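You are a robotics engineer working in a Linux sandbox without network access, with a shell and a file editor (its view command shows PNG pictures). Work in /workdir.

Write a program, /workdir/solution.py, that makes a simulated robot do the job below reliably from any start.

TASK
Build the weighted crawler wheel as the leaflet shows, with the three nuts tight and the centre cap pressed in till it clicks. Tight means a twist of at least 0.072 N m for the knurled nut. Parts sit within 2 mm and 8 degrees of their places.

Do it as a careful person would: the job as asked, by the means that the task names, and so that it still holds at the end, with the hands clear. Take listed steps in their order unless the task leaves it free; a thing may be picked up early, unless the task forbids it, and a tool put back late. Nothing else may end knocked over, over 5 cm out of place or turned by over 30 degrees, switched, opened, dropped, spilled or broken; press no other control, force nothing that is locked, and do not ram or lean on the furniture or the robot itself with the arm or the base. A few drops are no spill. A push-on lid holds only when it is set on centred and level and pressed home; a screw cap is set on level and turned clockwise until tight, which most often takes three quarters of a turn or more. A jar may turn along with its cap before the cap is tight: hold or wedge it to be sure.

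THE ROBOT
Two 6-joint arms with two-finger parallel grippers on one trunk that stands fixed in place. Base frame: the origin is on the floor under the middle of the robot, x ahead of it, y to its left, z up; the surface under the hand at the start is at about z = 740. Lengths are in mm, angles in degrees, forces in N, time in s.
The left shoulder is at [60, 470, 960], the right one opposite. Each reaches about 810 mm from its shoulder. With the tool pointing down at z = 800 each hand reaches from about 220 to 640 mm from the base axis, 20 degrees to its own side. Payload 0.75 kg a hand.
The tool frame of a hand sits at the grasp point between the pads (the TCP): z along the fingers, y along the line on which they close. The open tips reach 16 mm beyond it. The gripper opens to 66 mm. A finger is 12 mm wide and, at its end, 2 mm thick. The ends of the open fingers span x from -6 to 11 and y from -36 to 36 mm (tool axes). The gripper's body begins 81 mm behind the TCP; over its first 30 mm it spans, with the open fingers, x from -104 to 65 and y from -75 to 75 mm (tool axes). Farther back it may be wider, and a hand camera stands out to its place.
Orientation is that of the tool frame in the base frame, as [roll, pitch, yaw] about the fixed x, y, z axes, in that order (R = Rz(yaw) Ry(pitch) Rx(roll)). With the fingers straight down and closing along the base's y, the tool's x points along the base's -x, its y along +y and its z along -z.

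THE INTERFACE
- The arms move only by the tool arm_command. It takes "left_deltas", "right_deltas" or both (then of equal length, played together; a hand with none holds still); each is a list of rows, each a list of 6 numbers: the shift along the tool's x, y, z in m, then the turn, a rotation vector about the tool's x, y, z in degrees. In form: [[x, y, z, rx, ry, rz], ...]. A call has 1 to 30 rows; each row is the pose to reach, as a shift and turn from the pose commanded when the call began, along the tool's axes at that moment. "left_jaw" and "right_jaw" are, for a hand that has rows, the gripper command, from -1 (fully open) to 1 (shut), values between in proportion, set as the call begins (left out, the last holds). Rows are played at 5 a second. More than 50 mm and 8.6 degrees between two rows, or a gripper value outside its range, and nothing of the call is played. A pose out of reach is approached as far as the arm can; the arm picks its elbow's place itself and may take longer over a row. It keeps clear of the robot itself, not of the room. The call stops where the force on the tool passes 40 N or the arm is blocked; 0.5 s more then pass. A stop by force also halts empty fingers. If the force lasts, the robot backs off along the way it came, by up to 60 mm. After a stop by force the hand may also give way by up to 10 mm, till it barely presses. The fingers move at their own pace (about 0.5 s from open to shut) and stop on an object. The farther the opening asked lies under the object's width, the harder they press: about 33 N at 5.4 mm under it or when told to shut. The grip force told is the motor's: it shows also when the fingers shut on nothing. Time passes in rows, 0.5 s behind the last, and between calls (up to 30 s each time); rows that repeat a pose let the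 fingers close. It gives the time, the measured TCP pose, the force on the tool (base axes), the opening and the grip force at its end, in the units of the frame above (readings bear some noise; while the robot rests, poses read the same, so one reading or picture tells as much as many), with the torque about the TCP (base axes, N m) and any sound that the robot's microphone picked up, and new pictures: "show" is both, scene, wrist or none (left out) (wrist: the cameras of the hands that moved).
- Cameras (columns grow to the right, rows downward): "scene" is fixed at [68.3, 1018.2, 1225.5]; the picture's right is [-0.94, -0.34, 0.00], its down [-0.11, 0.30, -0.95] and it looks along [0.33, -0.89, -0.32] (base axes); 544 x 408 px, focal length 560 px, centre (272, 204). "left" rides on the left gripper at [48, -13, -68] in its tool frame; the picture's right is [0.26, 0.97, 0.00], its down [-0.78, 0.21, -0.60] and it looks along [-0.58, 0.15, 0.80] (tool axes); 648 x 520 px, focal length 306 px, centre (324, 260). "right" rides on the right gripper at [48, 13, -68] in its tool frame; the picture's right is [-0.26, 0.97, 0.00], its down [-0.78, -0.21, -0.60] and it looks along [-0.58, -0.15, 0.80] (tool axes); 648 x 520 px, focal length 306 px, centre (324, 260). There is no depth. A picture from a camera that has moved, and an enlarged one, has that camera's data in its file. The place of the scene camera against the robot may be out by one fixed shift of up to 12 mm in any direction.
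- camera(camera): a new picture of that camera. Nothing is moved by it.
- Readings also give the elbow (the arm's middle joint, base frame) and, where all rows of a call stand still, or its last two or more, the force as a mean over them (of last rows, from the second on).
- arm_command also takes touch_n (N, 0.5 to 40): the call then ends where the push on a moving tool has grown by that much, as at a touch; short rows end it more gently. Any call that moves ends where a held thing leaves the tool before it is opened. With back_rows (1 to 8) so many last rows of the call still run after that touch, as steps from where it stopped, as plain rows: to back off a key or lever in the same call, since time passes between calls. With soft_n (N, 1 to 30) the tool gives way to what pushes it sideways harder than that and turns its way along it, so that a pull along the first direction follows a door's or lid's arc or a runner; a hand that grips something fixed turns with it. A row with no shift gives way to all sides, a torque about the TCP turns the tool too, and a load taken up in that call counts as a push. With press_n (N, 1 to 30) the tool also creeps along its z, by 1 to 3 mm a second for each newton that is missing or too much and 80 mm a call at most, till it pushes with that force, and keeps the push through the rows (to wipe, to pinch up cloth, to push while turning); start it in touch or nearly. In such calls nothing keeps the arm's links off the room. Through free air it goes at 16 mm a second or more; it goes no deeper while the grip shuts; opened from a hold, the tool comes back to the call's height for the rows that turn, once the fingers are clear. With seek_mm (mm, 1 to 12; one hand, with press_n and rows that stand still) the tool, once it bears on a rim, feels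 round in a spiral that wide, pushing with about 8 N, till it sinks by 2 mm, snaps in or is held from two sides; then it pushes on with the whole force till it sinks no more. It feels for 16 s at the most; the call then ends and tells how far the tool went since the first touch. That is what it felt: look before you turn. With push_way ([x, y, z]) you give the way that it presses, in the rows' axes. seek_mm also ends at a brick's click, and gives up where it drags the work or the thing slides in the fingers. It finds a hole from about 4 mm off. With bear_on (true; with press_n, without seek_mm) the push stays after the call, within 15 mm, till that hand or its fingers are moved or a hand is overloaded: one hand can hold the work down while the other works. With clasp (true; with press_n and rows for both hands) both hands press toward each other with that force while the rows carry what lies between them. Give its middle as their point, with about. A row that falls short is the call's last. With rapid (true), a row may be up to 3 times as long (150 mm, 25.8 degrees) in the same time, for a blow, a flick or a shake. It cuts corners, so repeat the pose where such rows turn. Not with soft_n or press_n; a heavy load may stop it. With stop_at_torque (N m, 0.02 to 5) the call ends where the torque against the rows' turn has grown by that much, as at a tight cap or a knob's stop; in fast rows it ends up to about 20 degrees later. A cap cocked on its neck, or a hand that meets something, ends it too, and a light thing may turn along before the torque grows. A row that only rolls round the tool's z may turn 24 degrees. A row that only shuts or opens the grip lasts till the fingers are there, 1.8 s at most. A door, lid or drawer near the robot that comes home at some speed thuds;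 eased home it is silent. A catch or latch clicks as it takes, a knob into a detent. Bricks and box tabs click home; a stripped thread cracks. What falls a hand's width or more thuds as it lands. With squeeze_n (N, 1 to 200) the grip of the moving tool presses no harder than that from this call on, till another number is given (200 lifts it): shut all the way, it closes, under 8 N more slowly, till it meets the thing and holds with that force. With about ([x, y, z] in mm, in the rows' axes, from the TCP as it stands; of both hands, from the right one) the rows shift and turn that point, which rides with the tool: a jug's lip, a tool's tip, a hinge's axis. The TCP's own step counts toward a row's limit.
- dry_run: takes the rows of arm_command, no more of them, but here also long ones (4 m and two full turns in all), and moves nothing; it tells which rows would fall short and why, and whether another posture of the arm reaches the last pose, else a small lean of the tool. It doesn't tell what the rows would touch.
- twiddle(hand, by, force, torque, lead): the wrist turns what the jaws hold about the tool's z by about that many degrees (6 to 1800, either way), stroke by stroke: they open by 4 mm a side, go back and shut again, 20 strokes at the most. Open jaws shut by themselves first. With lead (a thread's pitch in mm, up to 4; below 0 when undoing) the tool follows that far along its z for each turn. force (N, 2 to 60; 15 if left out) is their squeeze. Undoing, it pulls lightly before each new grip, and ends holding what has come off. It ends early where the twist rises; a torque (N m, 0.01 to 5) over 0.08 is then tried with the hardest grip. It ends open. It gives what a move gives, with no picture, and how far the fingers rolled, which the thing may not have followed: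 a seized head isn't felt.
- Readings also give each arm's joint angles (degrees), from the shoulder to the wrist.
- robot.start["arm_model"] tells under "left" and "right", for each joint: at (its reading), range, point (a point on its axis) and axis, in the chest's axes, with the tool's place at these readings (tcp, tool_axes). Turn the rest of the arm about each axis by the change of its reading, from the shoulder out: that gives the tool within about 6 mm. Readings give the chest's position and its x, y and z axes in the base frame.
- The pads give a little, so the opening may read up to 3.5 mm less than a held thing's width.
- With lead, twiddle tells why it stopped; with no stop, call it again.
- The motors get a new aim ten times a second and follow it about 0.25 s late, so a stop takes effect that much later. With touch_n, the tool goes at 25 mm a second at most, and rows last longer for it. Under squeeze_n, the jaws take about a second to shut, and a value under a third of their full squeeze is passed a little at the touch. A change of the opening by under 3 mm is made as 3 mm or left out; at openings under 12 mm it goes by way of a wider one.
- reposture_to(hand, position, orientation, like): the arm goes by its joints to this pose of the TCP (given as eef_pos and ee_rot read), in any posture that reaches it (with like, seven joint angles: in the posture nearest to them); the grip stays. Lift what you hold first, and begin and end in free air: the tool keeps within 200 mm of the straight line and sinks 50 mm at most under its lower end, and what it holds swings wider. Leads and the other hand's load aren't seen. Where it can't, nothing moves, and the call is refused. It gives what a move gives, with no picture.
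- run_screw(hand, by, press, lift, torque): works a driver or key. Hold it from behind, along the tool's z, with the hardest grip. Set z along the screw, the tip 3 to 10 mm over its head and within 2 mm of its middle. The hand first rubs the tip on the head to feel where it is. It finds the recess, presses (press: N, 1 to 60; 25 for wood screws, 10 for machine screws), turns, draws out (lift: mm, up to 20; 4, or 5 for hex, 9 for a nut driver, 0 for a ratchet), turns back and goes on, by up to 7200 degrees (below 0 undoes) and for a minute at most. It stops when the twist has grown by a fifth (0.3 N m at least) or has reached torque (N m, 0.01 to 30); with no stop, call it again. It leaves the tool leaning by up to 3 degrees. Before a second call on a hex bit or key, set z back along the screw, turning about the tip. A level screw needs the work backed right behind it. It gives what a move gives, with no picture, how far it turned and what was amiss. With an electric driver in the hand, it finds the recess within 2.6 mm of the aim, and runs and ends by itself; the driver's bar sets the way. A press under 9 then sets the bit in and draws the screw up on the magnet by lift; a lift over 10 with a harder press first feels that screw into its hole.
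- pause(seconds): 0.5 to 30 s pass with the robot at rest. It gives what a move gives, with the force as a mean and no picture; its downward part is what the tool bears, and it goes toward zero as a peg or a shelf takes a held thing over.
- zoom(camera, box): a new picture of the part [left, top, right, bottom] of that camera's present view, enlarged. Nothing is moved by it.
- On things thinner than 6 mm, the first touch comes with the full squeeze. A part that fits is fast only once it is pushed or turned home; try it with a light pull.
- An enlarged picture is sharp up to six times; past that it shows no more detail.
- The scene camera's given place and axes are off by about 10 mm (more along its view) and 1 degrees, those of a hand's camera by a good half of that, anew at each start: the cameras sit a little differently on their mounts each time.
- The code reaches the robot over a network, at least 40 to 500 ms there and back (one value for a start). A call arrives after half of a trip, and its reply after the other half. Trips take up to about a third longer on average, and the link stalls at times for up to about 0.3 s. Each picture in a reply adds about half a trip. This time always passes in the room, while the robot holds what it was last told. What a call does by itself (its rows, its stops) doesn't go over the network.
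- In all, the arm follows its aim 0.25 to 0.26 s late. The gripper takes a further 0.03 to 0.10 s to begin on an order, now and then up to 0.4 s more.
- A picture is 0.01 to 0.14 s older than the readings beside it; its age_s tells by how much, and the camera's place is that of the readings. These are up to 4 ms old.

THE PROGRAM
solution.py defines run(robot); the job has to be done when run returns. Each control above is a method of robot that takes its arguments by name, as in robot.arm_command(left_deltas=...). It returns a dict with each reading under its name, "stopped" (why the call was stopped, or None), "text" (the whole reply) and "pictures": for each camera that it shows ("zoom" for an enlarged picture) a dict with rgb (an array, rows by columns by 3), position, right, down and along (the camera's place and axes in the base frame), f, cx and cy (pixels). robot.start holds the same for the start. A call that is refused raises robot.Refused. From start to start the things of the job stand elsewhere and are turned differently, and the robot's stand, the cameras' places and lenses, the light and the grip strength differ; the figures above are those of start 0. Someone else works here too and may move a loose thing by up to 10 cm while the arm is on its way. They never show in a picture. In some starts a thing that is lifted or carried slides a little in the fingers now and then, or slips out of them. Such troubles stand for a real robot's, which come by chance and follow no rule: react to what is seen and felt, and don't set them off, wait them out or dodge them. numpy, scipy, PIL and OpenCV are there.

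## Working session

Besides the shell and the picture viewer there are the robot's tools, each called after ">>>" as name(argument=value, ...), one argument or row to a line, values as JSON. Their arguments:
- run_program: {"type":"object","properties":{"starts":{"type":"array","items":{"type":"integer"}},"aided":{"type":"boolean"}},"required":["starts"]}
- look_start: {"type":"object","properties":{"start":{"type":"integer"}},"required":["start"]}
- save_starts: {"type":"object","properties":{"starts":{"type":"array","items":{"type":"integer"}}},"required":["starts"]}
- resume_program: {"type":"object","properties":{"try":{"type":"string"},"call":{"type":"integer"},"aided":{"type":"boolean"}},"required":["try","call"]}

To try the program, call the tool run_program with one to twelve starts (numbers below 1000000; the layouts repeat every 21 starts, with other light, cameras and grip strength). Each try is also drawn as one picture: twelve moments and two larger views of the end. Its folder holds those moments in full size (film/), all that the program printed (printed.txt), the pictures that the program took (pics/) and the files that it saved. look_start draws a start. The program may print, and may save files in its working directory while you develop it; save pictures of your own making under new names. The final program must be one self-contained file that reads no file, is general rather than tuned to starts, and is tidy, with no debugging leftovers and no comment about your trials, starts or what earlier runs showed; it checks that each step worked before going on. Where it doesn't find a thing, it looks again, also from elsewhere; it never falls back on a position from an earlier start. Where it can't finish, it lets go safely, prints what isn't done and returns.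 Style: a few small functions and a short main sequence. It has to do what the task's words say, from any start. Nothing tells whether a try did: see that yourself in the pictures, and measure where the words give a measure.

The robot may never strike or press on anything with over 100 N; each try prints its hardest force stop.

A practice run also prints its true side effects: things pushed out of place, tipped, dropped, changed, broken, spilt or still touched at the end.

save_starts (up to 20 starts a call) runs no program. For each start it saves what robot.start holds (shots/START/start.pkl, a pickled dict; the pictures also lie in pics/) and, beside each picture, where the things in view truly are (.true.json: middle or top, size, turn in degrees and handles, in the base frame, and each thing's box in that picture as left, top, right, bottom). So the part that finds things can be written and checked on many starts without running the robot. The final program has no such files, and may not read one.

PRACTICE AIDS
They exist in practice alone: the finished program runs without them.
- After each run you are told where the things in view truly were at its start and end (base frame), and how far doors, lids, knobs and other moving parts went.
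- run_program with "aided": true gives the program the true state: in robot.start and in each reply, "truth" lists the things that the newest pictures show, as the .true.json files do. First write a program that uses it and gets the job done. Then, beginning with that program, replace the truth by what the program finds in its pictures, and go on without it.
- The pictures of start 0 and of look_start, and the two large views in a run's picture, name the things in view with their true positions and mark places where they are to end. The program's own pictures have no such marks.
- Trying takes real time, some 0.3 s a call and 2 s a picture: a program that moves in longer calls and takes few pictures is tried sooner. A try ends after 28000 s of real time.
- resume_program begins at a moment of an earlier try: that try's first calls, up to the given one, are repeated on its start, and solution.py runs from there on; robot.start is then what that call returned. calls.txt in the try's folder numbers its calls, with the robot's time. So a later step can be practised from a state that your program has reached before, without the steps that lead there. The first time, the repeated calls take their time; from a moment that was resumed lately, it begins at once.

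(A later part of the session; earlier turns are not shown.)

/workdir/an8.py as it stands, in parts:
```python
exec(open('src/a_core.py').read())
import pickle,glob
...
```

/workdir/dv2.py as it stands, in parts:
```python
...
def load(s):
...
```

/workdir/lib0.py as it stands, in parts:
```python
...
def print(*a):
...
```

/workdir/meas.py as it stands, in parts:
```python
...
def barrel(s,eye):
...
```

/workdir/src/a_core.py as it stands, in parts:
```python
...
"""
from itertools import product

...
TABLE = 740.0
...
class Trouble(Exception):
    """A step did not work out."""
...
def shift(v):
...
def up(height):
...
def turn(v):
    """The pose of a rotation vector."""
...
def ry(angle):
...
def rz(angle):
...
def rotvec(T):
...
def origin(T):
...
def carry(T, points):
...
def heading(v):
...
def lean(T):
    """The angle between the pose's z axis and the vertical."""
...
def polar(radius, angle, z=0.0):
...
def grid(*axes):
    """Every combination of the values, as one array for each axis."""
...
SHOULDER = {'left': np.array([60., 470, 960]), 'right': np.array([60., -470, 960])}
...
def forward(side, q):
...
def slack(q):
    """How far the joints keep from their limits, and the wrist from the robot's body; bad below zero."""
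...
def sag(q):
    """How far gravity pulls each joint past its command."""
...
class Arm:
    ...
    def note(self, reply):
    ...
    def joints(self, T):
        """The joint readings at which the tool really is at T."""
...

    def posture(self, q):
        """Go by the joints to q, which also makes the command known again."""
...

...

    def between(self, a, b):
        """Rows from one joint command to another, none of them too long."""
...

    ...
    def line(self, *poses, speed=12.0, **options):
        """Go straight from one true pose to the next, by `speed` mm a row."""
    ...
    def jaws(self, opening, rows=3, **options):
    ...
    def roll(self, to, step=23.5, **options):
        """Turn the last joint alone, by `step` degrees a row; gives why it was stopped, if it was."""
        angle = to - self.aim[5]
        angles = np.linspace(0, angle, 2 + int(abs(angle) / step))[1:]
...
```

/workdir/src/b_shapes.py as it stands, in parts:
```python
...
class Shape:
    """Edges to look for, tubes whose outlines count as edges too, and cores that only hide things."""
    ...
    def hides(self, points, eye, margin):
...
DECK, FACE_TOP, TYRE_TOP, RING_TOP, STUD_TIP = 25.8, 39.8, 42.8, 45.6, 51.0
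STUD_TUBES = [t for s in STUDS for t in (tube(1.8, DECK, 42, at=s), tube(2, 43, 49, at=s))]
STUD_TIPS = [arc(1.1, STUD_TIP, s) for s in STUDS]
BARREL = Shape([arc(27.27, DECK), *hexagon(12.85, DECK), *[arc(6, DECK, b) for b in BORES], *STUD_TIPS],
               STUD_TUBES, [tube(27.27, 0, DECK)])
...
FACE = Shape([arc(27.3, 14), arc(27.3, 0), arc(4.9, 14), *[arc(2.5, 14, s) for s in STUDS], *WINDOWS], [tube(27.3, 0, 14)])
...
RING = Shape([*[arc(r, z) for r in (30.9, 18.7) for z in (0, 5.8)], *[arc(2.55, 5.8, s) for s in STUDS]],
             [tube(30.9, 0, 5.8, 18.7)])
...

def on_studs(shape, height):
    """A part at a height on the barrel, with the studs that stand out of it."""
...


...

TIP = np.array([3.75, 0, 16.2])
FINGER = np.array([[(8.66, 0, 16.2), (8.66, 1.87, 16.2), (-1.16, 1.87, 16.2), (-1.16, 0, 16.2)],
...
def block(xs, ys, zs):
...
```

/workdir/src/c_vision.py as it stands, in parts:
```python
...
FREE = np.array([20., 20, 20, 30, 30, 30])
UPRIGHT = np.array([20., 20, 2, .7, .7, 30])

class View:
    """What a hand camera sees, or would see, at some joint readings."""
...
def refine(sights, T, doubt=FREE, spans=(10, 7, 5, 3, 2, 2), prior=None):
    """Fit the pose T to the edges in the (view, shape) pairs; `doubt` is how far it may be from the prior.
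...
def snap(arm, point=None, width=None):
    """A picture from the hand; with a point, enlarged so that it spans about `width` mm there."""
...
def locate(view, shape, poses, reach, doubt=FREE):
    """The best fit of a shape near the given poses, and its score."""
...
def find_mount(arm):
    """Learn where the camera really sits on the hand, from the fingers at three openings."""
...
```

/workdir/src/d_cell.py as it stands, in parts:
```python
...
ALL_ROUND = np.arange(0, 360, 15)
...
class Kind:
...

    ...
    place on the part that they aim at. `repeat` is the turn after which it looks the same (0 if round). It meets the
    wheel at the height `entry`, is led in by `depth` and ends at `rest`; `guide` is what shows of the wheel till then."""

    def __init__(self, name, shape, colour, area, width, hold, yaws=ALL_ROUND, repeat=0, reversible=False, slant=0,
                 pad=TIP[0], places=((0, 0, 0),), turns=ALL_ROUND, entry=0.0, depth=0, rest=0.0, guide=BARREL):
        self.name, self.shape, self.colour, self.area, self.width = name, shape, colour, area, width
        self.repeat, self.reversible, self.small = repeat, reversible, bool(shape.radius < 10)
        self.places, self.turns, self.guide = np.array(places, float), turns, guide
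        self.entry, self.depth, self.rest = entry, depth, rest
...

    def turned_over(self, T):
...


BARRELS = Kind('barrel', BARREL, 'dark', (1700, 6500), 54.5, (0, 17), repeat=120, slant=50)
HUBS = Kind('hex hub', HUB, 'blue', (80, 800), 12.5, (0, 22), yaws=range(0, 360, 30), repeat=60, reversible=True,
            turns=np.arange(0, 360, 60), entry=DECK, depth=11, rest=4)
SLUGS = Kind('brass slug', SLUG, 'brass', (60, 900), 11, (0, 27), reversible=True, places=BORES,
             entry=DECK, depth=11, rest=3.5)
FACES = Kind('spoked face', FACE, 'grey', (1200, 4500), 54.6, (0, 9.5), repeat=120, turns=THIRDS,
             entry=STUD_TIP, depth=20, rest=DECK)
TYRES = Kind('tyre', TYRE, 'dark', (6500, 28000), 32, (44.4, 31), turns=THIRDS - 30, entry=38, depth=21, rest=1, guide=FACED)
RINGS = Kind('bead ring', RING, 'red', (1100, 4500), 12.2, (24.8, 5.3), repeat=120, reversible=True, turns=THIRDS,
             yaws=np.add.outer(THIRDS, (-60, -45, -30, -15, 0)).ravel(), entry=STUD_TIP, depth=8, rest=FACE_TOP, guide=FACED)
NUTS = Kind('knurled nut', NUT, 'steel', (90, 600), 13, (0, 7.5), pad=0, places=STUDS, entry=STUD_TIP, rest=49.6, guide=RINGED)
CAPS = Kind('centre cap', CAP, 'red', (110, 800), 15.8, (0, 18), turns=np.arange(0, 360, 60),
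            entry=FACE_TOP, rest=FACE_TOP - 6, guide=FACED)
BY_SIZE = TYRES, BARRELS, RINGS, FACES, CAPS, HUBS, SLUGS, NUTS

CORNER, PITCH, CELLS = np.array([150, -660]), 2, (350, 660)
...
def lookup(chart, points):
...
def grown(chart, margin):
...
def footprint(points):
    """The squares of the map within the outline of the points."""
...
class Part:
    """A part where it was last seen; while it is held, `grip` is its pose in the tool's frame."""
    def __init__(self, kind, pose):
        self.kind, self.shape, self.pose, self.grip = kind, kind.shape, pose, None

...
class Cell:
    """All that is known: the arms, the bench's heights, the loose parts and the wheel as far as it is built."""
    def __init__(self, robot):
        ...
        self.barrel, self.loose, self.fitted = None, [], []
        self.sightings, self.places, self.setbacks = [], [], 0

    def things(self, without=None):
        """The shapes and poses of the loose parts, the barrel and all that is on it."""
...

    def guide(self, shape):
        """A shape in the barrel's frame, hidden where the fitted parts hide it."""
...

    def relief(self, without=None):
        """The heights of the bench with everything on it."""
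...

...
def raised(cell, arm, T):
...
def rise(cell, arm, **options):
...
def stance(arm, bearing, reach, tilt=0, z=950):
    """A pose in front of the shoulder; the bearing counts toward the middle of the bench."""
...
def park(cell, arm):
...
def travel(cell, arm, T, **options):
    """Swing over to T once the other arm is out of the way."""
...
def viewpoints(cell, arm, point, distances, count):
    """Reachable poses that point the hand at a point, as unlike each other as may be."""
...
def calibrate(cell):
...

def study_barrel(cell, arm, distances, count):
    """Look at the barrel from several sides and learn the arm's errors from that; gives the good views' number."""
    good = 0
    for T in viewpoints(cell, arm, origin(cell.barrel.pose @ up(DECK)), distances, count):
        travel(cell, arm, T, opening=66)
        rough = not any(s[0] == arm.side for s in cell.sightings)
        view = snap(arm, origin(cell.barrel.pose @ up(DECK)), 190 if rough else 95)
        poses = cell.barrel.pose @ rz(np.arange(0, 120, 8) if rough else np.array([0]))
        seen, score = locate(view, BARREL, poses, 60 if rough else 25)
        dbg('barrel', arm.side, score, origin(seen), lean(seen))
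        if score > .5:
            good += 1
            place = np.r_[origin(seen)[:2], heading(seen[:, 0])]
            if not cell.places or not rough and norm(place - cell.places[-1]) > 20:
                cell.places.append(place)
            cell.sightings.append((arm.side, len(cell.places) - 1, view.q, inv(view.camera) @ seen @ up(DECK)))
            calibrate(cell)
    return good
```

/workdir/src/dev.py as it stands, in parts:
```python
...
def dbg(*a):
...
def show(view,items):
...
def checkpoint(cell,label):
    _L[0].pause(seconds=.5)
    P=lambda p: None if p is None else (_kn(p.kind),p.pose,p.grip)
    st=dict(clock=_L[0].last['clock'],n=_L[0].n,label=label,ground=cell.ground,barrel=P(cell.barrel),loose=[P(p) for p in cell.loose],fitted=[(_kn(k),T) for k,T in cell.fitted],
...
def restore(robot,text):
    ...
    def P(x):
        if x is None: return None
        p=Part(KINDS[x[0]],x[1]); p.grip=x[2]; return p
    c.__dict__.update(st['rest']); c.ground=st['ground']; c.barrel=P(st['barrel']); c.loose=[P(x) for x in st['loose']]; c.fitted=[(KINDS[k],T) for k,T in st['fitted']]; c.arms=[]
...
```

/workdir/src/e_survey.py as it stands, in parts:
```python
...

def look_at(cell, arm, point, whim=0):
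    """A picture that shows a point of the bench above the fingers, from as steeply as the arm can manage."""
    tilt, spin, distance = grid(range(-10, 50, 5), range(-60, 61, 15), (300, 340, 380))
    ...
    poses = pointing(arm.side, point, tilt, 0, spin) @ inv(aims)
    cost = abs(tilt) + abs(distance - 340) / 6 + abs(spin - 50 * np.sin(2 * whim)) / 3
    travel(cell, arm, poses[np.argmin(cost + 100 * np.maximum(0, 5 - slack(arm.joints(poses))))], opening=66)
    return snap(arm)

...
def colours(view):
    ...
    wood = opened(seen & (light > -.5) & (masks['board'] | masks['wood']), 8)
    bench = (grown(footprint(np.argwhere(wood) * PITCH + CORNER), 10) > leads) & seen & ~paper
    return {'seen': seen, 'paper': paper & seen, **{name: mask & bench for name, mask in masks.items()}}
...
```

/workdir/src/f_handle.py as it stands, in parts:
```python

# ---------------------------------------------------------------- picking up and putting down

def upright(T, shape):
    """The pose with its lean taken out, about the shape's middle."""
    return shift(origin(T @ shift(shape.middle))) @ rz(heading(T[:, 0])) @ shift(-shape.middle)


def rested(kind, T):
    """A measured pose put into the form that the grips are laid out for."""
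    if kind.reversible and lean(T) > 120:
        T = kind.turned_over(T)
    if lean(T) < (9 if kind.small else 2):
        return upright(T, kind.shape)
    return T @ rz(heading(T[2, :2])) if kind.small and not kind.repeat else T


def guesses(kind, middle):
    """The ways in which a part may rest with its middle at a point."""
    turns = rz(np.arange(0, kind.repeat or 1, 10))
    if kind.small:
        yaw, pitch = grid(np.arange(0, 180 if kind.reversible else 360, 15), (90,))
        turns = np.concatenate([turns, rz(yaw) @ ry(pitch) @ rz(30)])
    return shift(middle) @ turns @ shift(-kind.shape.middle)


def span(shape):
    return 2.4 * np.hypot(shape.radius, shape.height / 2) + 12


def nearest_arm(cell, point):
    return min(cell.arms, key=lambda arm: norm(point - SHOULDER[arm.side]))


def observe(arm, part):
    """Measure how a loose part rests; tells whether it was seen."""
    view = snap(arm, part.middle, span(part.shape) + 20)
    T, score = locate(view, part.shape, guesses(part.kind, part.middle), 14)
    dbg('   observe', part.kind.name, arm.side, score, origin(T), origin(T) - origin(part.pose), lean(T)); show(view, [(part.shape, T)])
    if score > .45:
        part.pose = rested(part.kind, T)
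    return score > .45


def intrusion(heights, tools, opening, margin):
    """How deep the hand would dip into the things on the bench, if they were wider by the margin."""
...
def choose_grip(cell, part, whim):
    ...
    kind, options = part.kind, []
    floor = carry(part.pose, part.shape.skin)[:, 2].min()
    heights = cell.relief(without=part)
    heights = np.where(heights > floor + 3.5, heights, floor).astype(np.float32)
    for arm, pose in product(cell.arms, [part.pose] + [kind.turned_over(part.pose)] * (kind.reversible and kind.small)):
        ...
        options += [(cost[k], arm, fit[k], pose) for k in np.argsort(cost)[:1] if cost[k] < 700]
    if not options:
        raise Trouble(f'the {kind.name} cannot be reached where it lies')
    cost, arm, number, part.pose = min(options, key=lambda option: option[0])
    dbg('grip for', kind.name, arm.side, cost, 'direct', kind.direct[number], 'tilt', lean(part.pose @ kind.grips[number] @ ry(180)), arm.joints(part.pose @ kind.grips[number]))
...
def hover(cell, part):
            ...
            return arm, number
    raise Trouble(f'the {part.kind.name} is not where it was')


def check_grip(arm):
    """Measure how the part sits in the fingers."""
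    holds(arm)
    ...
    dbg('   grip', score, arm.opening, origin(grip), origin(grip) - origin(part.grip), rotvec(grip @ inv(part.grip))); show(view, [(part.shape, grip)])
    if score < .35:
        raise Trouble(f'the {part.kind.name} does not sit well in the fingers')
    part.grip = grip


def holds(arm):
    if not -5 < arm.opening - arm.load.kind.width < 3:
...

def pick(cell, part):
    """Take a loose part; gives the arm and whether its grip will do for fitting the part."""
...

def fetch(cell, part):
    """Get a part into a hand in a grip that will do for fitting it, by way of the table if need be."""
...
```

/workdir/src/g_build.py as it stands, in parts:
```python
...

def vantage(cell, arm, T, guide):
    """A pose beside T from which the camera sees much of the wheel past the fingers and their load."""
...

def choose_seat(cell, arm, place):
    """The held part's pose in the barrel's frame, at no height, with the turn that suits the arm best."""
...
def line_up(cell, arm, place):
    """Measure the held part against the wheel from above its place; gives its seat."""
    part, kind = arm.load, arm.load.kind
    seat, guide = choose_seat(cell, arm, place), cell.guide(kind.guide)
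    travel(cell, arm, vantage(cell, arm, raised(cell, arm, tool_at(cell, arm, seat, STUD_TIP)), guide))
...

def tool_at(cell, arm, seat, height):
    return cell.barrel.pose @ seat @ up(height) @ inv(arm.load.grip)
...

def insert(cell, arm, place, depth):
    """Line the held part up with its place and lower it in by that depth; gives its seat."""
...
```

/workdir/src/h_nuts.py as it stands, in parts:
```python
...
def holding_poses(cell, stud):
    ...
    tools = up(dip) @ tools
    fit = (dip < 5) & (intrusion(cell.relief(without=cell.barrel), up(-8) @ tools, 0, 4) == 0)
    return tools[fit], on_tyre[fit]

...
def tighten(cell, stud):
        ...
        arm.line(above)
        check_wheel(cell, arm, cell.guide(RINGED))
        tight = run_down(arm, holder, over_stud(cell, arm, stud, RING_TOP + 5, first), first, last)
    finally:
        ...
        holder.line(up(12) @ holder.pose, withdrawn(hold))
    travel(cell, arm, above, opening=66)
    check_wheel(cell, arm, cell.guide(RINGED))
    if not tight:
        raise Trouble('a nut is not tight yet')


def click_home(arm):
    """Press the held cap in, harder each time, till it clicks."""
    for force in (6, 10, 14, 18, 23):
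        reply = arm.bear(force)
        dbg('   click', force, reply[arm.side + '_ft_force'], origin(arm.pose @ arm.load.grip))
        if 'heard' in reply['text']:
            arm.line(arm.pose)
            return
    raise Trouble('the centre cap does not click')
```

View /workdir/v/b.png

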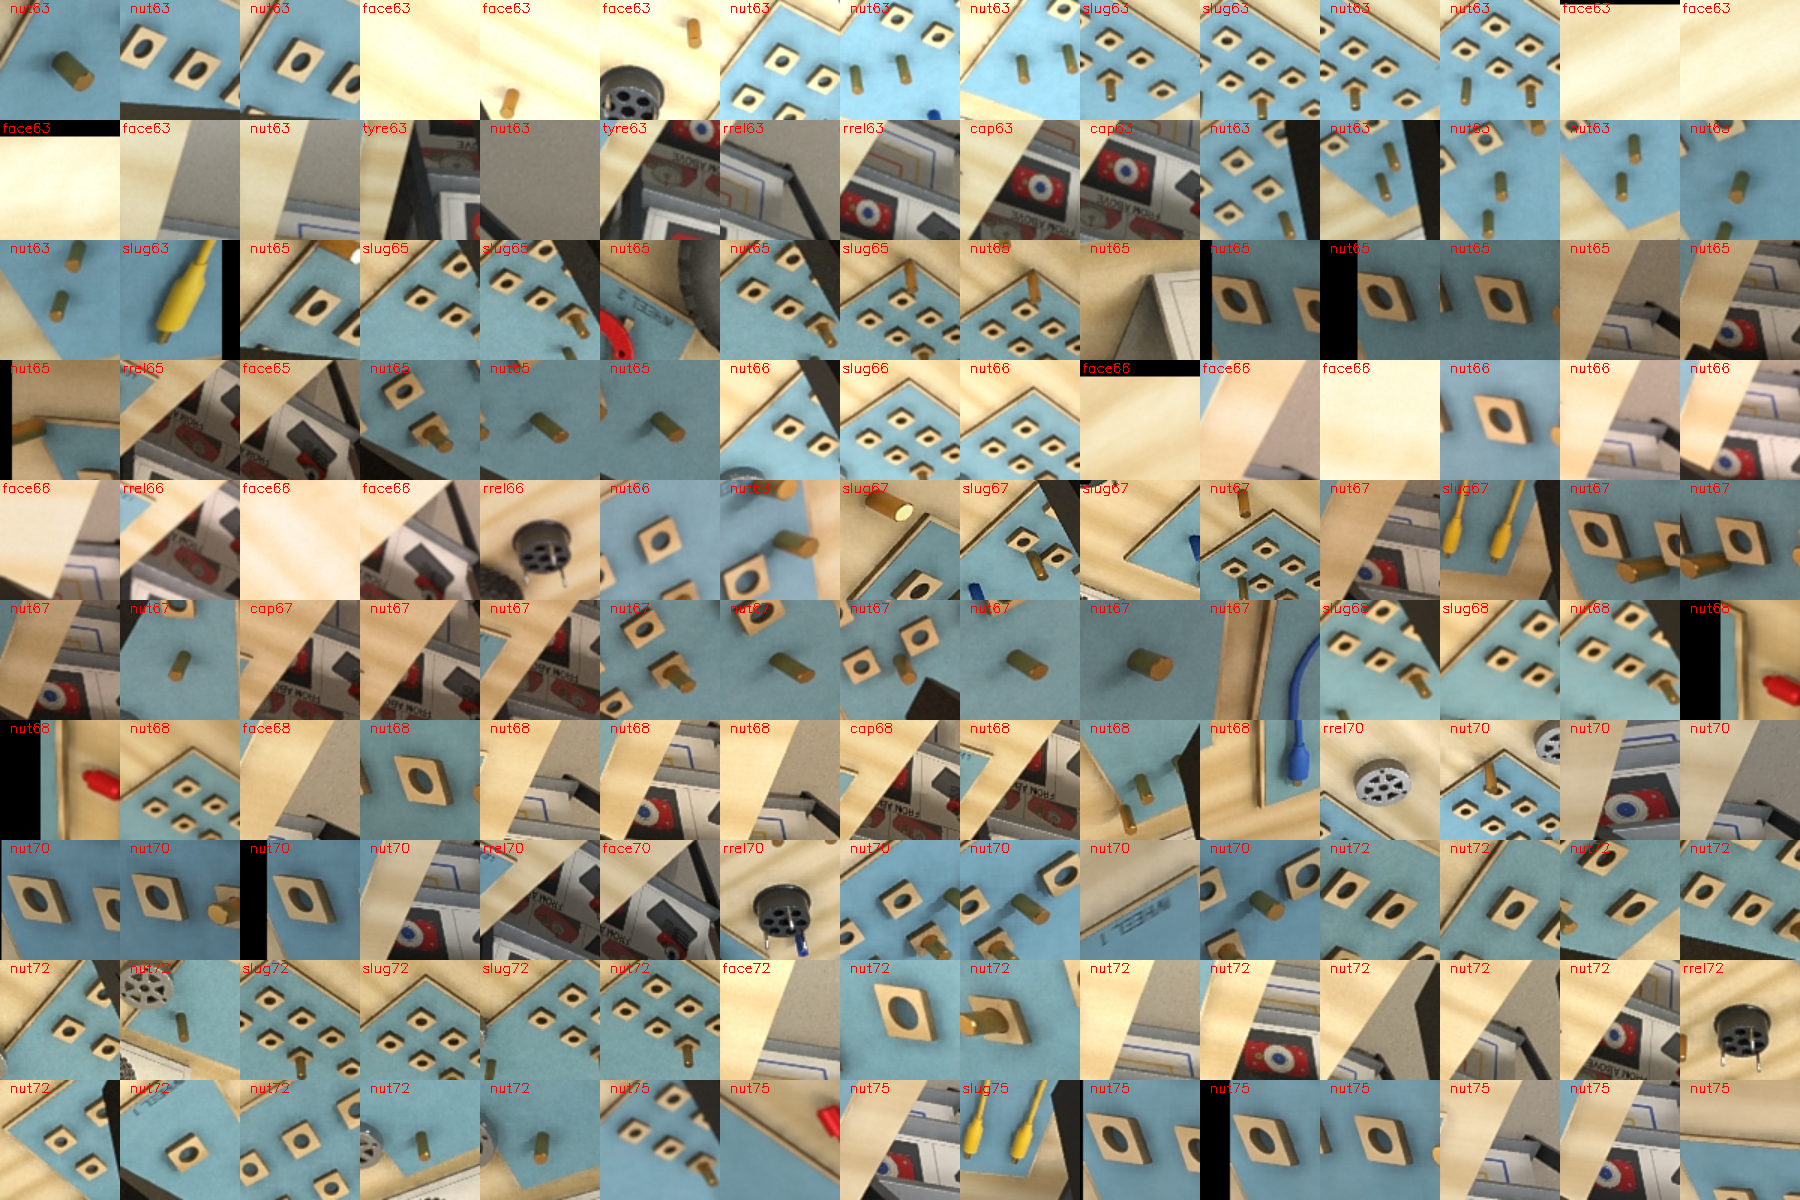

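```bash
cd /workdir && cp -r src src_ctx4 && python - <<'E'
import re
def sub(f,a,b,n=1):
    s=open('src/'+f).read()
    assert s.count(a)>=1,(f,a)
    open('src/'+f,'w').write(s.replace(a,b) if n==0 else s.replace(a,b,n))
def between(f,a,b,new):
    s=open('src/'+f).read(); i=s.index(a); j=s.index(b,i) if b else len(s)
    open('src/'+f,'w').write(s[:i]+new+s[j:])

# core
sub('a_core.py',"from itertools import product","from contextlib import suppress\nfrom itertools import product")
between('a_core.py',"    def posture(self, q):","    def between(self",'''    def call(self, control, aim, **options):
        """Move by one of the robot's controls. A stop sets the commands of both arms to about where they are."""
        try:
            reply = control(**options)
        except self.robot.Refused as refusal:
            raise Trouble(f'a move of the {self.side} arm was refused ({refusal})') from refusal
        self.aim = aim
        for arm in self.pair:
            arm.note(reply)
            if reply['stopped']:
                arm.aim, arm.unsure = arm.q - sag(arm.q) / 2, True
        return reply

    def posture(self, q):
        """Go by the joints to q, which also makes the command known again."""
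        T = forward(self.side, q - sag(q))
        angles = Rotation.from_matrix(T[:3, :3]).as_euler('xyz', degrees=True)
        self.unsure = bool(self.call(self.robot.reposture_to, q - sag(q), hand=self.side, position=origin(T).tolist(),
                                     orientation=angles.tolist())['stopped'])

    def play(self, aims, opening=None, **options):
        """Send joint commands as rows; gives the last reply."""
        if opening is not None:
            options[self.side + '_jaw'] = float(np.clip(1 - opening / 33, -1, 1))
        for first in range(0, len(aims), 30):
            batch = np.array(aims[first:first + 30])
            steps = inv(forward(self.side, self.aim)) @ forward(self.side, batch)
            options[self.side + '_deltas'] = np.c_[origin(steps) / 1000, rotvec(steps)].tolist()
            reply = self.call(self.robot.arm_command, batch[-1], **options)
            if reply['stopped'] or 'out of reach' in reply['text']:
                self.unsure = True
                raise Trouble(f"the {self.side} arm was stopped ({reply['stopped'] or 'out of reach'})")
        return reply

''')
between('a_core.py',"        angle = to - self.aim[5]",None,'''        angles = np.linspace(0, to - self.aim[5], 2 + int(abs(to - self.aim[5]) / step))[1:]
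        options[self.side + '_deltas'] = [[0, 0, 0, 0, 0, angle] for angle in angles]
        return self.call(self.robot.arm_command, np.r_[self.aim[:5], to], **options)['stopped'] or \'\'
''')

# shapes
between('b_shapes.py',"def on_studs","TIP = np.array",'''def crown(shape, T):
    """The upper edges of a shape at the pose T."""
    top = shape.fixed[shape.fixed[:, 2] > shape.height - 5.5]
    return np.c_[carry(T, top[:, :3]), top[:, 3:] @ T[:3, :3].T]


FACED = Shape([crown(FACE, up(DECK)), *STUD_TIPS], STUD_TUBES)
RINGED = Shape([crown(RING, up(FACE_TOP)), FACED.fixed], STUD_TUBES)

''')

# cell
sub('d_cell.py',"ends at `rest`; `guide` is what shows of the wheel till then.","ends at `rest`. `shows` is how the wheel looks from then on.")
sub('d_cell.py',"rest=0.0, guide=BARREL)","rest=0.0, shows=None)")
sub('d_cell.py',"self.guide = np.array(places, float), turns, guide","self.shows = np.array(places, float), turns, shows")
sub('d_cell.py',"depth=20, rest=DECK)","depth=20, rest=DECK, shows=FACED)")
sub('d_cell.py',"rest=1, guide=FACED)","rest=1)")
sub('d_cell.py',"rest=FACE_TOP, guide=FACED)","rest=FACE_TOP, shows=RINGED)")
sub('d_cell.py',"rest=49.6, guide=RINGED)","rest=49.6)")
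sub('d_cell.py',"rest=FACE_TOP - 6, guide=FACED)","rest=FACE_TOP - 6)")
sub('d_cell.py',"self.kind, self.shape, self.pose, self.grip = kind, kind.shape, pose, None","self.kind, self.shape, self.pose, self.grip, self.score = kind, kind.shape, pose, None, 0.0")
sub('d_cell.py',"self.sightings, self.places, self.setbacks = [], [], 0","self.sightings, self.places, self.setbacks, self.missed = [], [], 0, LOOKOUTS.mean(0) + (70, -30, 0)")
between('d_cell.py',"    def guide(self, shape):","    def relief",'''    def guide(self, shape=None):
        """A shape in the barrel's frame, or else the wheel as it shows now, hidden where the fitted parts hide it."""
        shape = shape or [BARREL, *(kind.shows for kind, _ in self.fitted if kind.shows)][-1]
        cores = [core + np.r_[origin(T)[:2], 0, 0, T[2, 3], T[2, 3]] for kind, T in self.fitted for core in kind.shape.cores]
        return Shape([shape.fixed], shape.tubes, shape.cores + cores)

    def lose(self, part):
        """Forget a part that is no longer where it was."""
        self.loose, self.missed = [other for other in self.loose if other is not part], part.middle

''')
between('d_cell.py',"def study_barrel",None,'''def study_barrel(cell, arm, distances, count):
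    """Look at the barrel from several sides and learn the arm's errors from that."""
    good, deck = 0, origin(cell.barrel.pose @ up(DECK))
    for T in viewpoints(cell, arm, deck, distances, count):
        travel(cell, arm, shift(origin(cell.barrel.pose @ up(DECK)) - deck) @ T, opening=66)
        first = not any(s[0] == arm.side for s in cell.sightings)
        for width, reach, turns in ((95, 25, [0]), (190, 60, range(0, 120, 8)), (300, 110, range(0, 120, 8)))[first:]:
            view = snap(arm, origin(cell.barrel.pose @ up(DECK)), width)
            seen, score = locate(view, cell.guide(), cell.barrel.pose @ rz(np.array(turns)), reach)
            dbg('barrel', arm.side, width, score, origin(seen), lean(seen))
            if score > .5:
                place = np.r_[origin(seen)[:2], heading(seen[:, 0])]
                if not cell.places or not first and norm(place - cell.places[-1]) > 20:
                    cell.places.append(place)
                cell.sightings.append((arm.side, len(cell.places) - 1, view.q, inv(view.camera) @ seen @ up(DECK)))
                calibrate(cell)
                good += 1
                break
    if good < 3:
        raise Trouble(f'the {arm.side} camera does not see the barrel well')
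''')

# survey
sub('e_survey.py',"bench = (grown(footprint(np.argwhere(wood) * PITCH + CORNER), 10) > leads)","bench = (footprint(np.argwhere(wood) * PITCH + CORNER) > leads)")
sub('e_survey.py',"def look_at(cell, arm, point, whim=0):","def look_at(cell, arm, point):")
sub('e_survey.py',"np.sin(2 * whim)","np.sin(2 * cell.setbacks)")
sub('e_survey.py',", opening=66)\n    return snap(arm)",", opening=66)")
sub('e_survey.py',"A picture that shows a point of the bench above the fingers, from as steeply as the arm can manage.","Turn the camera on a point of the bench, past the fingers and from as steeply as the arm can manage.")
s=open('src/f_handle.py').read()
s=s[s.index("def intrusion"):]
open('src/f_handle.py','w').write("\n\n# ---------------------------------------------------------------- picking up and putting down\n\n"+s)
open('src/e_survey.py','a').write('''

def upright(T, shape):
    """The pose with its lean taken out, about the shape's middle."""
    return shift(origin(T @ shift(shape.middle))) @ rz(heading(T[:, 0])) @ shift(-shape.middle)


def rested(kind, T):
    """A measured pose put into the form that the grips are laid out for."""
    if kind.reversible and lean(T) > 120:
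        T = kind.turned_over(T)
    if lean(T) < (9 if kind.small else 2):
        return upright(T, kind.shape)
    return T @ rz(heading(T[2, :2])) if kind.small and not kind.repeat else T


def guesses(kind, middle, usual):
    """The usual ways, or the less usual ones, in which a part may rest with its middle at a point."""
    turns = rz(np.arange(0, kind.repeat or 1, 10))
    if kind.small:
        yaw, pitch = grid(range(0, 180 if kind.reversible else 360, 15), [90] if usual else [25, 50, 70, 110, 135, 160])
        turns = np.concatenate([turns @ ry(0 if usual else 180), rz(yaw) @ ry(pitch) @ rz(30)])
    elif not usual:
        turns = (turn(polar(14, ALL_ROUND[::3]))[:, None] @ turns).reshape(-1, 4, 4)
    return shift(middle) @ turns @ shift(-kind.shape.middle)


def span(shape):
    return 2.4 * np.hypot(shape.radius, shape.height / 2) + 12


def observe(arm, part, reach=14):
    """Measure how a loose part rests; tells whether it was seen."""
    view = snap(arm, part.middle, span(part.shape) + 1.5 * reach)
    T, score = locate(view, part.shape, guesses(part.kind, part.middle, True), reach, RESTING)
    first = score
    if .3 < score < .68:
        other, rival = locate(view, part.shape, guesses(part.kind, part.middle, False), reach, RESTING)
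        T, score = (other, rival) if rival > score + .05 else (T, score)
    dbg('   observe', part.kind.name, arm.side, first, score, origin(T @ shift(part.shape.middle)), origin(T @ shift(part.shape.middle)) - part.middle, lean(T), nearest_truth(part.kind, T)); show(view, [(part.shape, T)])
    if score > .52:
        part.pose, part.score = rested(part.kind, T), score
    return score > .52


def nearest_arm(cell, point):
    return min(cell.arms, key=lambda arm: norm(point - SHOULDER[arm.side]))


def search(cell, point, kinds):
    """Look at a point of the bench and enter the new parts of these kinds that show there; gives the colours seen."""
    arm = nearest_arm(cell, point)
    look_at(cell, arm, point)
    view = snap(arm)
    masks = colours(view)
    for kind in kinds:
        for middle in blobs(cell, view, masks, kind):
            part = Part(kind, shift(middle - kind.shape.middle))
            if observe(arm, part, 12 + kind.shape.radius / 2) and not any(
                    shape is part.shape and norm(origin(T @ shift(shape.middle)) - part.middle) < 2 * shape.radius + 6
                    for shape, T in cell.things()):
                cell.loose.append(part)
    return masks


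def survey(cell):
    """Look over the whole bench for the parts and for what stands in the way."""
    chart(cell, [search(cell, point, BY_SIZE) for point in LOOKOUTS])


def find(cell, kind):
    """The most clearly seen loose part of a kind. If none is known, search, beginning where a part was last missed."""
    lookouts = sorted(LOOKOUTS, key=lambda point: -norm(point - cell.missed))
    while not any(part.kind is kind for part in cell.loose):
        if not lookouts:
            raise Trouble(f'no {kind.name} is to be seen')
        search(cell, lookouts.pop(), [kind])
    return max((part for part in cell.loose if part.kind is kind), key=lambda part: part.score)


def learn_arms(cell):
    """Learn how each camera sits on its hand, find the barrel, and learn the joints' errors from it."""
    cell.barrel, cell.sightings, cell.places = None, [], []
    for arm in cell.arms:
        arm.error = np.zeros(12)
        arm.posture(arm.joints(stance(arm, 14, 290 + 15 * cell.setbacks)))
        arm.parked = True
        if find_mount(arm) < .6:
            raise Trouble(f'the {arm.side} camera does not see its fingers well')
    cell.barrel, cell.loose = find(cell, BARRELS), []
    cell.barrel.pose = shift((*cell.barrel.middle[:2], TABLE))
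    for arm in sorted(cell.arms, key=lambda arm: arm.parked):
        study_barrel(cell, arm, (90, 130, 170), 5)
''')
sub('e_survey.py',"BY_SIZE) for point","BY_SIZE) for point")
sub('d_cell.py',"BY_SIZE = TYRES, BARRELS, RINGS","BY_SIZE = TYRES, RINGS")
sub('c_vision.py',"UPRIGHT =","RESTING = np.array([20., 20, 6, 30, 30, 30])\nUPRIGHT =")

# handling
sub('f_handle.py','''    floor = carry(part.pose, part.shape.skin)[:, 2].min()
    heights = cell.relief(without=part)
''','''    skin = carry(part.pose, part.shape.skin)
    floor = skin[:, 2].min()
    heights = cell.relief(without=part) - max(0, lookup(cell.ground, skin).min() - floor)
''')
sub('f_handle.py','''    if not options:
        raise''','''    if not options:
        part.score -= .2
        raise''')
sub('f_handle.py','''    raise Trouble(f'the {part.kind.name} is not where it was')''','''    cell.lose(part)
    raise Trouble(f'the {part.kind.name} is not where it was')''')
sub('f_handle.py','"""Measure how the part sits in the fingers."""','"""Measure how the part sits in the fingers; tells whether it was seen there."""')
sub('f_handle.py','''    if score < .35:
        raise Trouble(f'the {part.kind.name} does not sit well in the fingers')
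    part.grip = grip
''','''    if score > .35:
        part.grip = grip
    return score > .35
''')
sub('f_handle.py','''    check_grip(arm)
    arm.line(*up(np.array([14''','''    check_grip(arm)
    arm.line(*up(np.array([14''')
between('f_handle.py',"def fetch",None,'''def fetch(cell, kind):
    """Get a part into a hand in a grip that will do for fitting it, by way of the table if need be."""
    part = find(cell, kind)
    for _ in range(4):
        arm, direct = pick(cell, part)
        if direct:
            return arm
        put_down(cell, arm)
    raise Trouble(f'the {kind.name} could not be got into a good grip')


def free_hand(cell, arm):
    """Put down what a hand still holds, or look below it for what it has lost."""
    part = arm.load
    with suppress(Trouble):
        holds(arm)
        put_down(cell, arm)
    if arm.load:
        with suppress(Trouble):
            holds(arm)
            raise SystemExit
''')
between('f_handle.py',"def free_hand",None,'''def free_hand(cell, arm):
    """Put down what a hand still holds, or look below it for what it has lost."""
    if gripping(arm):
        return put_down(cell, arm)
    part, arm.load = arm.load, None
    below = origin(arm.pose @ part.grip @ shift(part.shape.middle))
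    below[2] = lookup(cell.relief(without=part), below) + min(part.shape.radius, part.shape.height / 2)
    part.pose = shift(below - part.shape.middle)
    rise(cell, arm, opening=66)
    arm.line(up(40) @ arm.pose, opening=66)
    if part is not cell.barrel and not observe(arm, part, 35):
        cell.lose(part)
''')
between('f_handle.py',"def holds(arm):","def pick(",'''def gripping(arm):
    return -5 < arm.opening - arm.load.kind.width < 3


def holds(arm):
    if not gripping(arm):
        raise Trouble(f'the {arm.load.kind.name} is not in the fingers')


''')

# building
between('g_build.py',"def vantage","def choose_seat",'''def vantage(cell, arm, T):
    """A pose beside T from which the camera sees much of the wheel past the fingers and their load."""
    points = carry(cell.barrel.pose, cell.guide().edges(np.array([0, 1, 150]))[:, :3])

    def worth(step):
        q = arm.joints(T @ shift(step))
        return min(.8, 1 - View(arm, q).hides(points).mean()) - norm(step) / 400 - (slack(q) < 0)

    return T @ shift(max(block(range(-60, 31, 10), range(-90, 91, 15), [0]), key=worth))


def sight_wheel(cell, arm, reach):
    """Measure the wheel's place, which may be off by `reach`; gives the picture if the wheel was seen."""
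    guide, turns = cell.guide(), np.array([0, -5, 5] if reach < 10 else range(-56, 60, 7))
    view = snap(arm, origin(cell.barrel.pose @ up(guide.height - 15)), 74 + 2 * reach)
    prior = shift((*origin(cell.barrel.pose)[:2], TABLE)) @ rz(heading(cell.barrel.pose[:, 0]))
    T, score = locate(view, guide, prior @ rz(turns), reach, UPRIGHT)
    dbg('   wheel', reach, score, origin(T), lean(T), origin(T) - origin(cell.barrel.pose), rotvec(T @ inv(cell.barrel.pose))); show(view, [(guide, T)])
    if score > .5:
        cell.barrel.pose = T
        return view
    return None


def check_wheel(cell, arm):
    """Measure the wheel's place from close by, with a wider search if it has been moved; gives the picture."""
    view = sight_wheel(cell, arm, 8) or sight_wheel(cell, arm, 45) and sight_wheel(cell, arm, 8)
    if not view:
        raise Trouble('the wheel is not where it was')
    return view


def find_wheel(cell):
    """Look for the wheel from high above."""
    arm = nearest_arm(cell, cell.barrel.middle)
    look_at(cell, arm, cell.barrel.middle)
    if not (sight_wheel(cell, arm, 30) or sight_wheel(cell, arm, 120)):
        raise Trouble('the wheel is not to be seen')


''')
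between('g_build.py',"    seat, guide = choose_seat","def tool_at",'''    seat = choose_seat(cell, arm, place)
    travel(cell, arm, vantage(cell, arm, raised(cell, arm, tool_at(cell, arm, seat, STUD_TIP))))
    if not check_grip(arm):
        raise Trouble(f'the {arm.load.kind.name} does not sit well in the fingers')
    check_wheel(cell, arm)
    return seat


''')
sub('g_build.py','''gives its seat."""
    part, kind = arm.load, arm.load.kind
    seat = choose''','''gives its seat."""
    seat = choose''')
between('g_build.py',"def insert",None,'''def insert(cell, arm, place):
    """Line the held part up with its place and lower it in; gives its seat."""
    kind = arm.load.kind
    for _ in range(3):
        seat = line_up(cell, arm, place)
        if peck(cell, arm, seat):
            if kind.depth:
                arm.line(up(kind.entry - kind.depth - offset(cell, arm, seat)[2]) @ arm.pose, speed=3)
                dbg('   deep', offset(cell, arm, seat))
            holds(arm)
            return seat
    raise Trouble(f'the {kind.name} does not go into its place')


def sits(cell, arm, kind, rest):
    """Tells whether a fitted part shows at its rest, from where the hand is or from one of two other places."""
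    edges, top = cell.guide(Shape([crown(kind.shape, rest)])), rest @ up(kind.shape.height)
    for T in [arm.pose] + viewpoints(cell, arm, origin(cell.barrel.pose @ top), (60,), 2):
        travel(cell, arm, T, opening=66)
        view = check_wheel(cell, arm)
        pose, score = refine([(view, edges)], cell.barrel.pose, np.array([2., 2, 2, 1, 1, 1]))
        seen, due = origin(inv(view.camera) @ np.array([pose, cell.barrel.pose]) @ top)
        miss = norm(seen * due[2] / seen[2] - due)
        dbg('   sits', kind.name, score, miss, cell.barrel.pose[2, 3], lean(cell.barrel.pose), nearest_truth(kind, cell.barrel.pose @ rest)); show(view, [(edges, pose)])
        if score > .45 and miss < 1.2:
            return True
    return False
''')

# nuts
sub('h_nuts.py','''    fit = (dip < 5) & (intrusion(cell.relief(without=cell.barrel), up(-8) @ tools, 0, 4) == 0)
''','''    tall = cell.relief() * (cell.relief() > cell.barrel.pose[2, 3] + RING_TOP + 3)
    fit = ((dip < 5) & (intrusion(cell.relief(without=cell.barrel), up(-8) @ tools, 0, 4) == 0)
           & (intrusion(tall, up(-1) @ tools, 0, 2) == 0))
''')
sub('h_nuts.py',"        check_wheel(cell, arm, cell.guide(RINGED))\n        tight","        check_wheel(cell, arm)\n        tight")
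sub('h_nuts.py','''    travel(cell, arm, above, opening=66)
    check_wheel(cell, arm, cell.guide(RINGED))
    if not tight:
        raise Trouble('a nut is not tight yet')
''','''    travel(cell, arm, above, opening=66)
    cell.fitted[-1] = NUTS, shift(stud) @ up(RING_TOP)
    seen = sits(cell, arm, *cell.fitted[-1])
    dbg('   tight', tight, seen)
    if not tight:
        raise Trouble('a nut is not tight yet')


def start_thread(arm):
    """Give the held nut its first third of a turn, gently."""
    arm.jaws(0, squeeze_n=10)
    arm.roll(arm.aim[5] + 120)
    arm.jaws(20, squeeze_n=200)
''')
sub('h_nuts.py','''            arm.line(arm.pose)
            return
    raise Trouble('the centre cap does not click')''','''            break
    arm.line(arm.pose)''')
open('src/i_main.py','w').write('''

# ---------------------------------------------------------------- the job

def fit_part(cell, kind, place):
    """Fetch a part, put it into its place on the wheel and see that it sits there."""
    if norm((cell.barrel.middle - SITE)[:2]) > 40 and len(cell.fitted) < 8:
        bring_barrel(cell)
    arm = fetch(cell, kind)
    part, rest = arm.load, insert(cell, arm, place) @ up(kind.rest)
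    if kind is NUTS:
        start_thread(arm)
    if kind is CAPS:
        click_home(arm)
    let_go(cell, arm)
    cell.loose.remove(part)
    cell.fitted.append((kind, rest))
    dbg('   SITS', kind.name, sits(cell, arm, kind, rest))


def recover(cell):
    """After a setback, empty the hands and make sure of the wheel's place."""
    for arm in cell.arms:
        if arm.load:
            free_hand(cell, arm)
    if len({s[0] for s in cell.sightings}) == 2:
        find_wheel(cell)


def attempt(cell, step, *arguments):
    """Do a step, with up to five more tries."""
    for tries in range(6):
        try:
            if tries:
                recover(cell)
            return step(cell, *arguments)
        except Trouble as trouble:
            dbg('!!!! TROUBLE', trouble, traceback.format_exc())
            cell.setbacks += 1
            if tries == 5:
                raise


def plan():
    """The steps in the leaflet's order, each as its name, its function and the function's arguments."""
    steps = [('learn the arms', learn_arms), ('find the parts', survey), ('set the barrel up', bring_barrel)]
    for kind in HUBS, SLUGS, FACES, TYRES, RINGS, NUTS, CAPS:
        for place in kind.places:
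            steps.append((f'fit a {kind.name}', fit_part, kind, place))
            if kind is NUTS:
                steps.append(('tighten a nut', tighten, place))
    return steps


def run(robot):
    robot = Log(robot)
    cell, steps = restore(robot, STATE) if STATE else Cell(robot), plan()
    steps = steps[getattr(cell, 'done', 0):]
    try:
        while steps:
            attempt(cell, *steps[0][1:])
            cell.done = getattr(cell, 'done', 0) + 1; checkpoint(cell, 's%d' % cell.done)
            if cell.done >= STOP: break
            steps.pop(0)
        print('The wheel is built.')
    except Trouble as trouble:
        print(f'Stopped, as {trouble}. Not done:', '; '.join(step[0] for step in steps))
    for arm in cell.arms:
        with suppress(Trouble):
            if arm.load:
                free_hand(cell, arm)
            park(cell, arm)
''')
E
cat >> src/dev.py <<'E'
STOP=99
TRUE_NAMES={'barrel':'wheel barrel','tyre':'crawler tyre'}
def nearest_truth(kind,T):
    m=origin(T@shift(kind.shape.middle)); L=[t for t in (_L[0].truth or []) if t['name']==TRUE_NAMES.get(kind.name,kind.name)]
    if not L: return 'T none'
    t=min(L,key=lambda t:norm(t['centre']-m)); return 'T %s d%.0f tilt %s yaw %s'%(t['centre'],norm(t['centre']-m),t.get('tilt'),t.get('yaw'))
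E
python - <<'E'
s=open('/workdir/src/dev.py').read()
s=s.replace("(_kn(p.kind),p.pose,p.grip)","(_kn(p.kind),p.pose,p.grip,p.score)").replace("p.grip=x[2]; return p","p.grip=x[2]; p.score=x[3] if len(x)>3 else .8; return p")
open('/workdir/src/dev.py','w').write(s)
E
cat > mk.sh <<'E'
#!/bin/bash
# mk.sh STOP [checkpoint files]
cat src/[a-i]_*.py src/dev.py src/devdraw.py > solution.py; echo "STOP=$1" >> solution.py; shift
if [ -n "$1" ]; then echo "STATE='$(for f in "$@"; do cat $f; echo -n ' '; done)'" >> solution.py; fi
python -m py_compile solution.py && wc -l solution.py
E
./mk.sh 99; python -m pyflakes solution.py 2>&1 | head; grep -h "wheel 90" runs/018_start21/dbg.txt | head -20
```

```text
1582 solution.py
python3.13: No module named pyflakes
```

```bash
cd /workdir && ./mk.sh 5
python - <<'E'
import ast,builtins
src=open('/workdir/solution.py').read(); t=ast.parse(src)
names={n.id for n in ast.walk(t) if isinstance(n,ast.Name) and isinstance(n.ctx,ast.Store)}|{n.name for n in ast.walk(t) if isinstance(n,(ast.FunctionDef,ast.ClassDef))}|{a.arg for n in ast.walk(t) if isinstance(n,ast.arguments) for a in n.args+n.kwonlyargs+[x for x in (n.vararg,n.kwarg) if x]}|{(a.asname or a.name) for n in ast.walk(t) if isinstance(n,(ast.Import,ast.ImportFrom)) for a in n.names}|{n.name for n in ast.walk(t) if isinstance(n,ast.ExceptHandler)}
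print({n.id for n in ast.walk(t) if isinstance(n,ast.Name)}-names-set(dir(builtins)))
E
cat > dv2.py <<'E'
for f in('a_core','b_shapes','c_vision','d_cell','e_survey','f_handle','g_build','h_nuts','devdraw'): exec(open(f'src/{f}.py').read())
import pickle,glob,time
np.set_printoptions(precision=2,suppress=True,linewidth=200)
def dbg(*a): pass
def show(*a): pass
def nearest_truth(*a): pass
def unpack(d):
    v=View.__new__(View); v.__dict__.update(d); v.load=None; v.arm=type('A',(),dict(mount=d['mount'],side=d['side'])); return v
def load(s):
    d=pickle.load(open(glob.glob(f'runs/*_start{s}/data.pkl')[-1],'rb')); d['views']=[unpack(v) for v in d['views']]; return d
STARTS=[63,65,66,67,68,70,72,75,76,77,78,80]
NAMES={'brass slug':SLUGS,'hex hub':HUBS,'knurled nut':NUTS,'centre cap':CAPS,'spoked face':FACES,'bead ring':RINGS,'crawler tyre':TYRES,'wheel barrel':BARRELS}
E
python - <<'E'
import os; os.chdir('/workdir')
exec(open('dv2.py').read())
for k in BY_SIZE+(BARRELS,): print(k.name,[len(guesses(k,np.array([400,0,750.]),u)) for u in (1,0)])
d=load(63); c=Cell.__new__(Cell); c.barrel=None; c.loose=[]; c.fitted=[]
for v in d['views'][:2]:
    M=colours(v)
    for m in blobs(c,v,M,BARRELS):
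        for u in(1,0):
            t=time.time(); T,s=locate(v,BARREL,guesses(BARRELS,m,u),26,RESTING); print(m,origin(T),lean(T),s,time.time()-t)
E
```

```text
1582 solution.py
set()
tyre [1, 8]
bead ring [12, 96]
spoked face [12, 96]
centre cap [25, 145]
hex hub [18, 78]
brass slug [13, 73]
knurled nut [25, 145]
barrel [12, 96]
[562.89 -86.43 755.  ] [567.07 -85.22 734.87] 0.8755439569668922 0.8558124143630679 0.1936802864074707
[562.89 -86.43 755.  ] [567.32 -85.17 734.62] 0.7349813470698252 0.8599215804531866 0.6678860187530518
[585.   -81.07 755.  ] [579.67 -96.17 735.11] 1.9063219367064361 0.8442323068314974 0.17060279846191406
[585.   -81.07 755.  ] [579.86 -96.41 734.82] 1.9477153150109674 0.8435289090999242 0.5639843940734863
```

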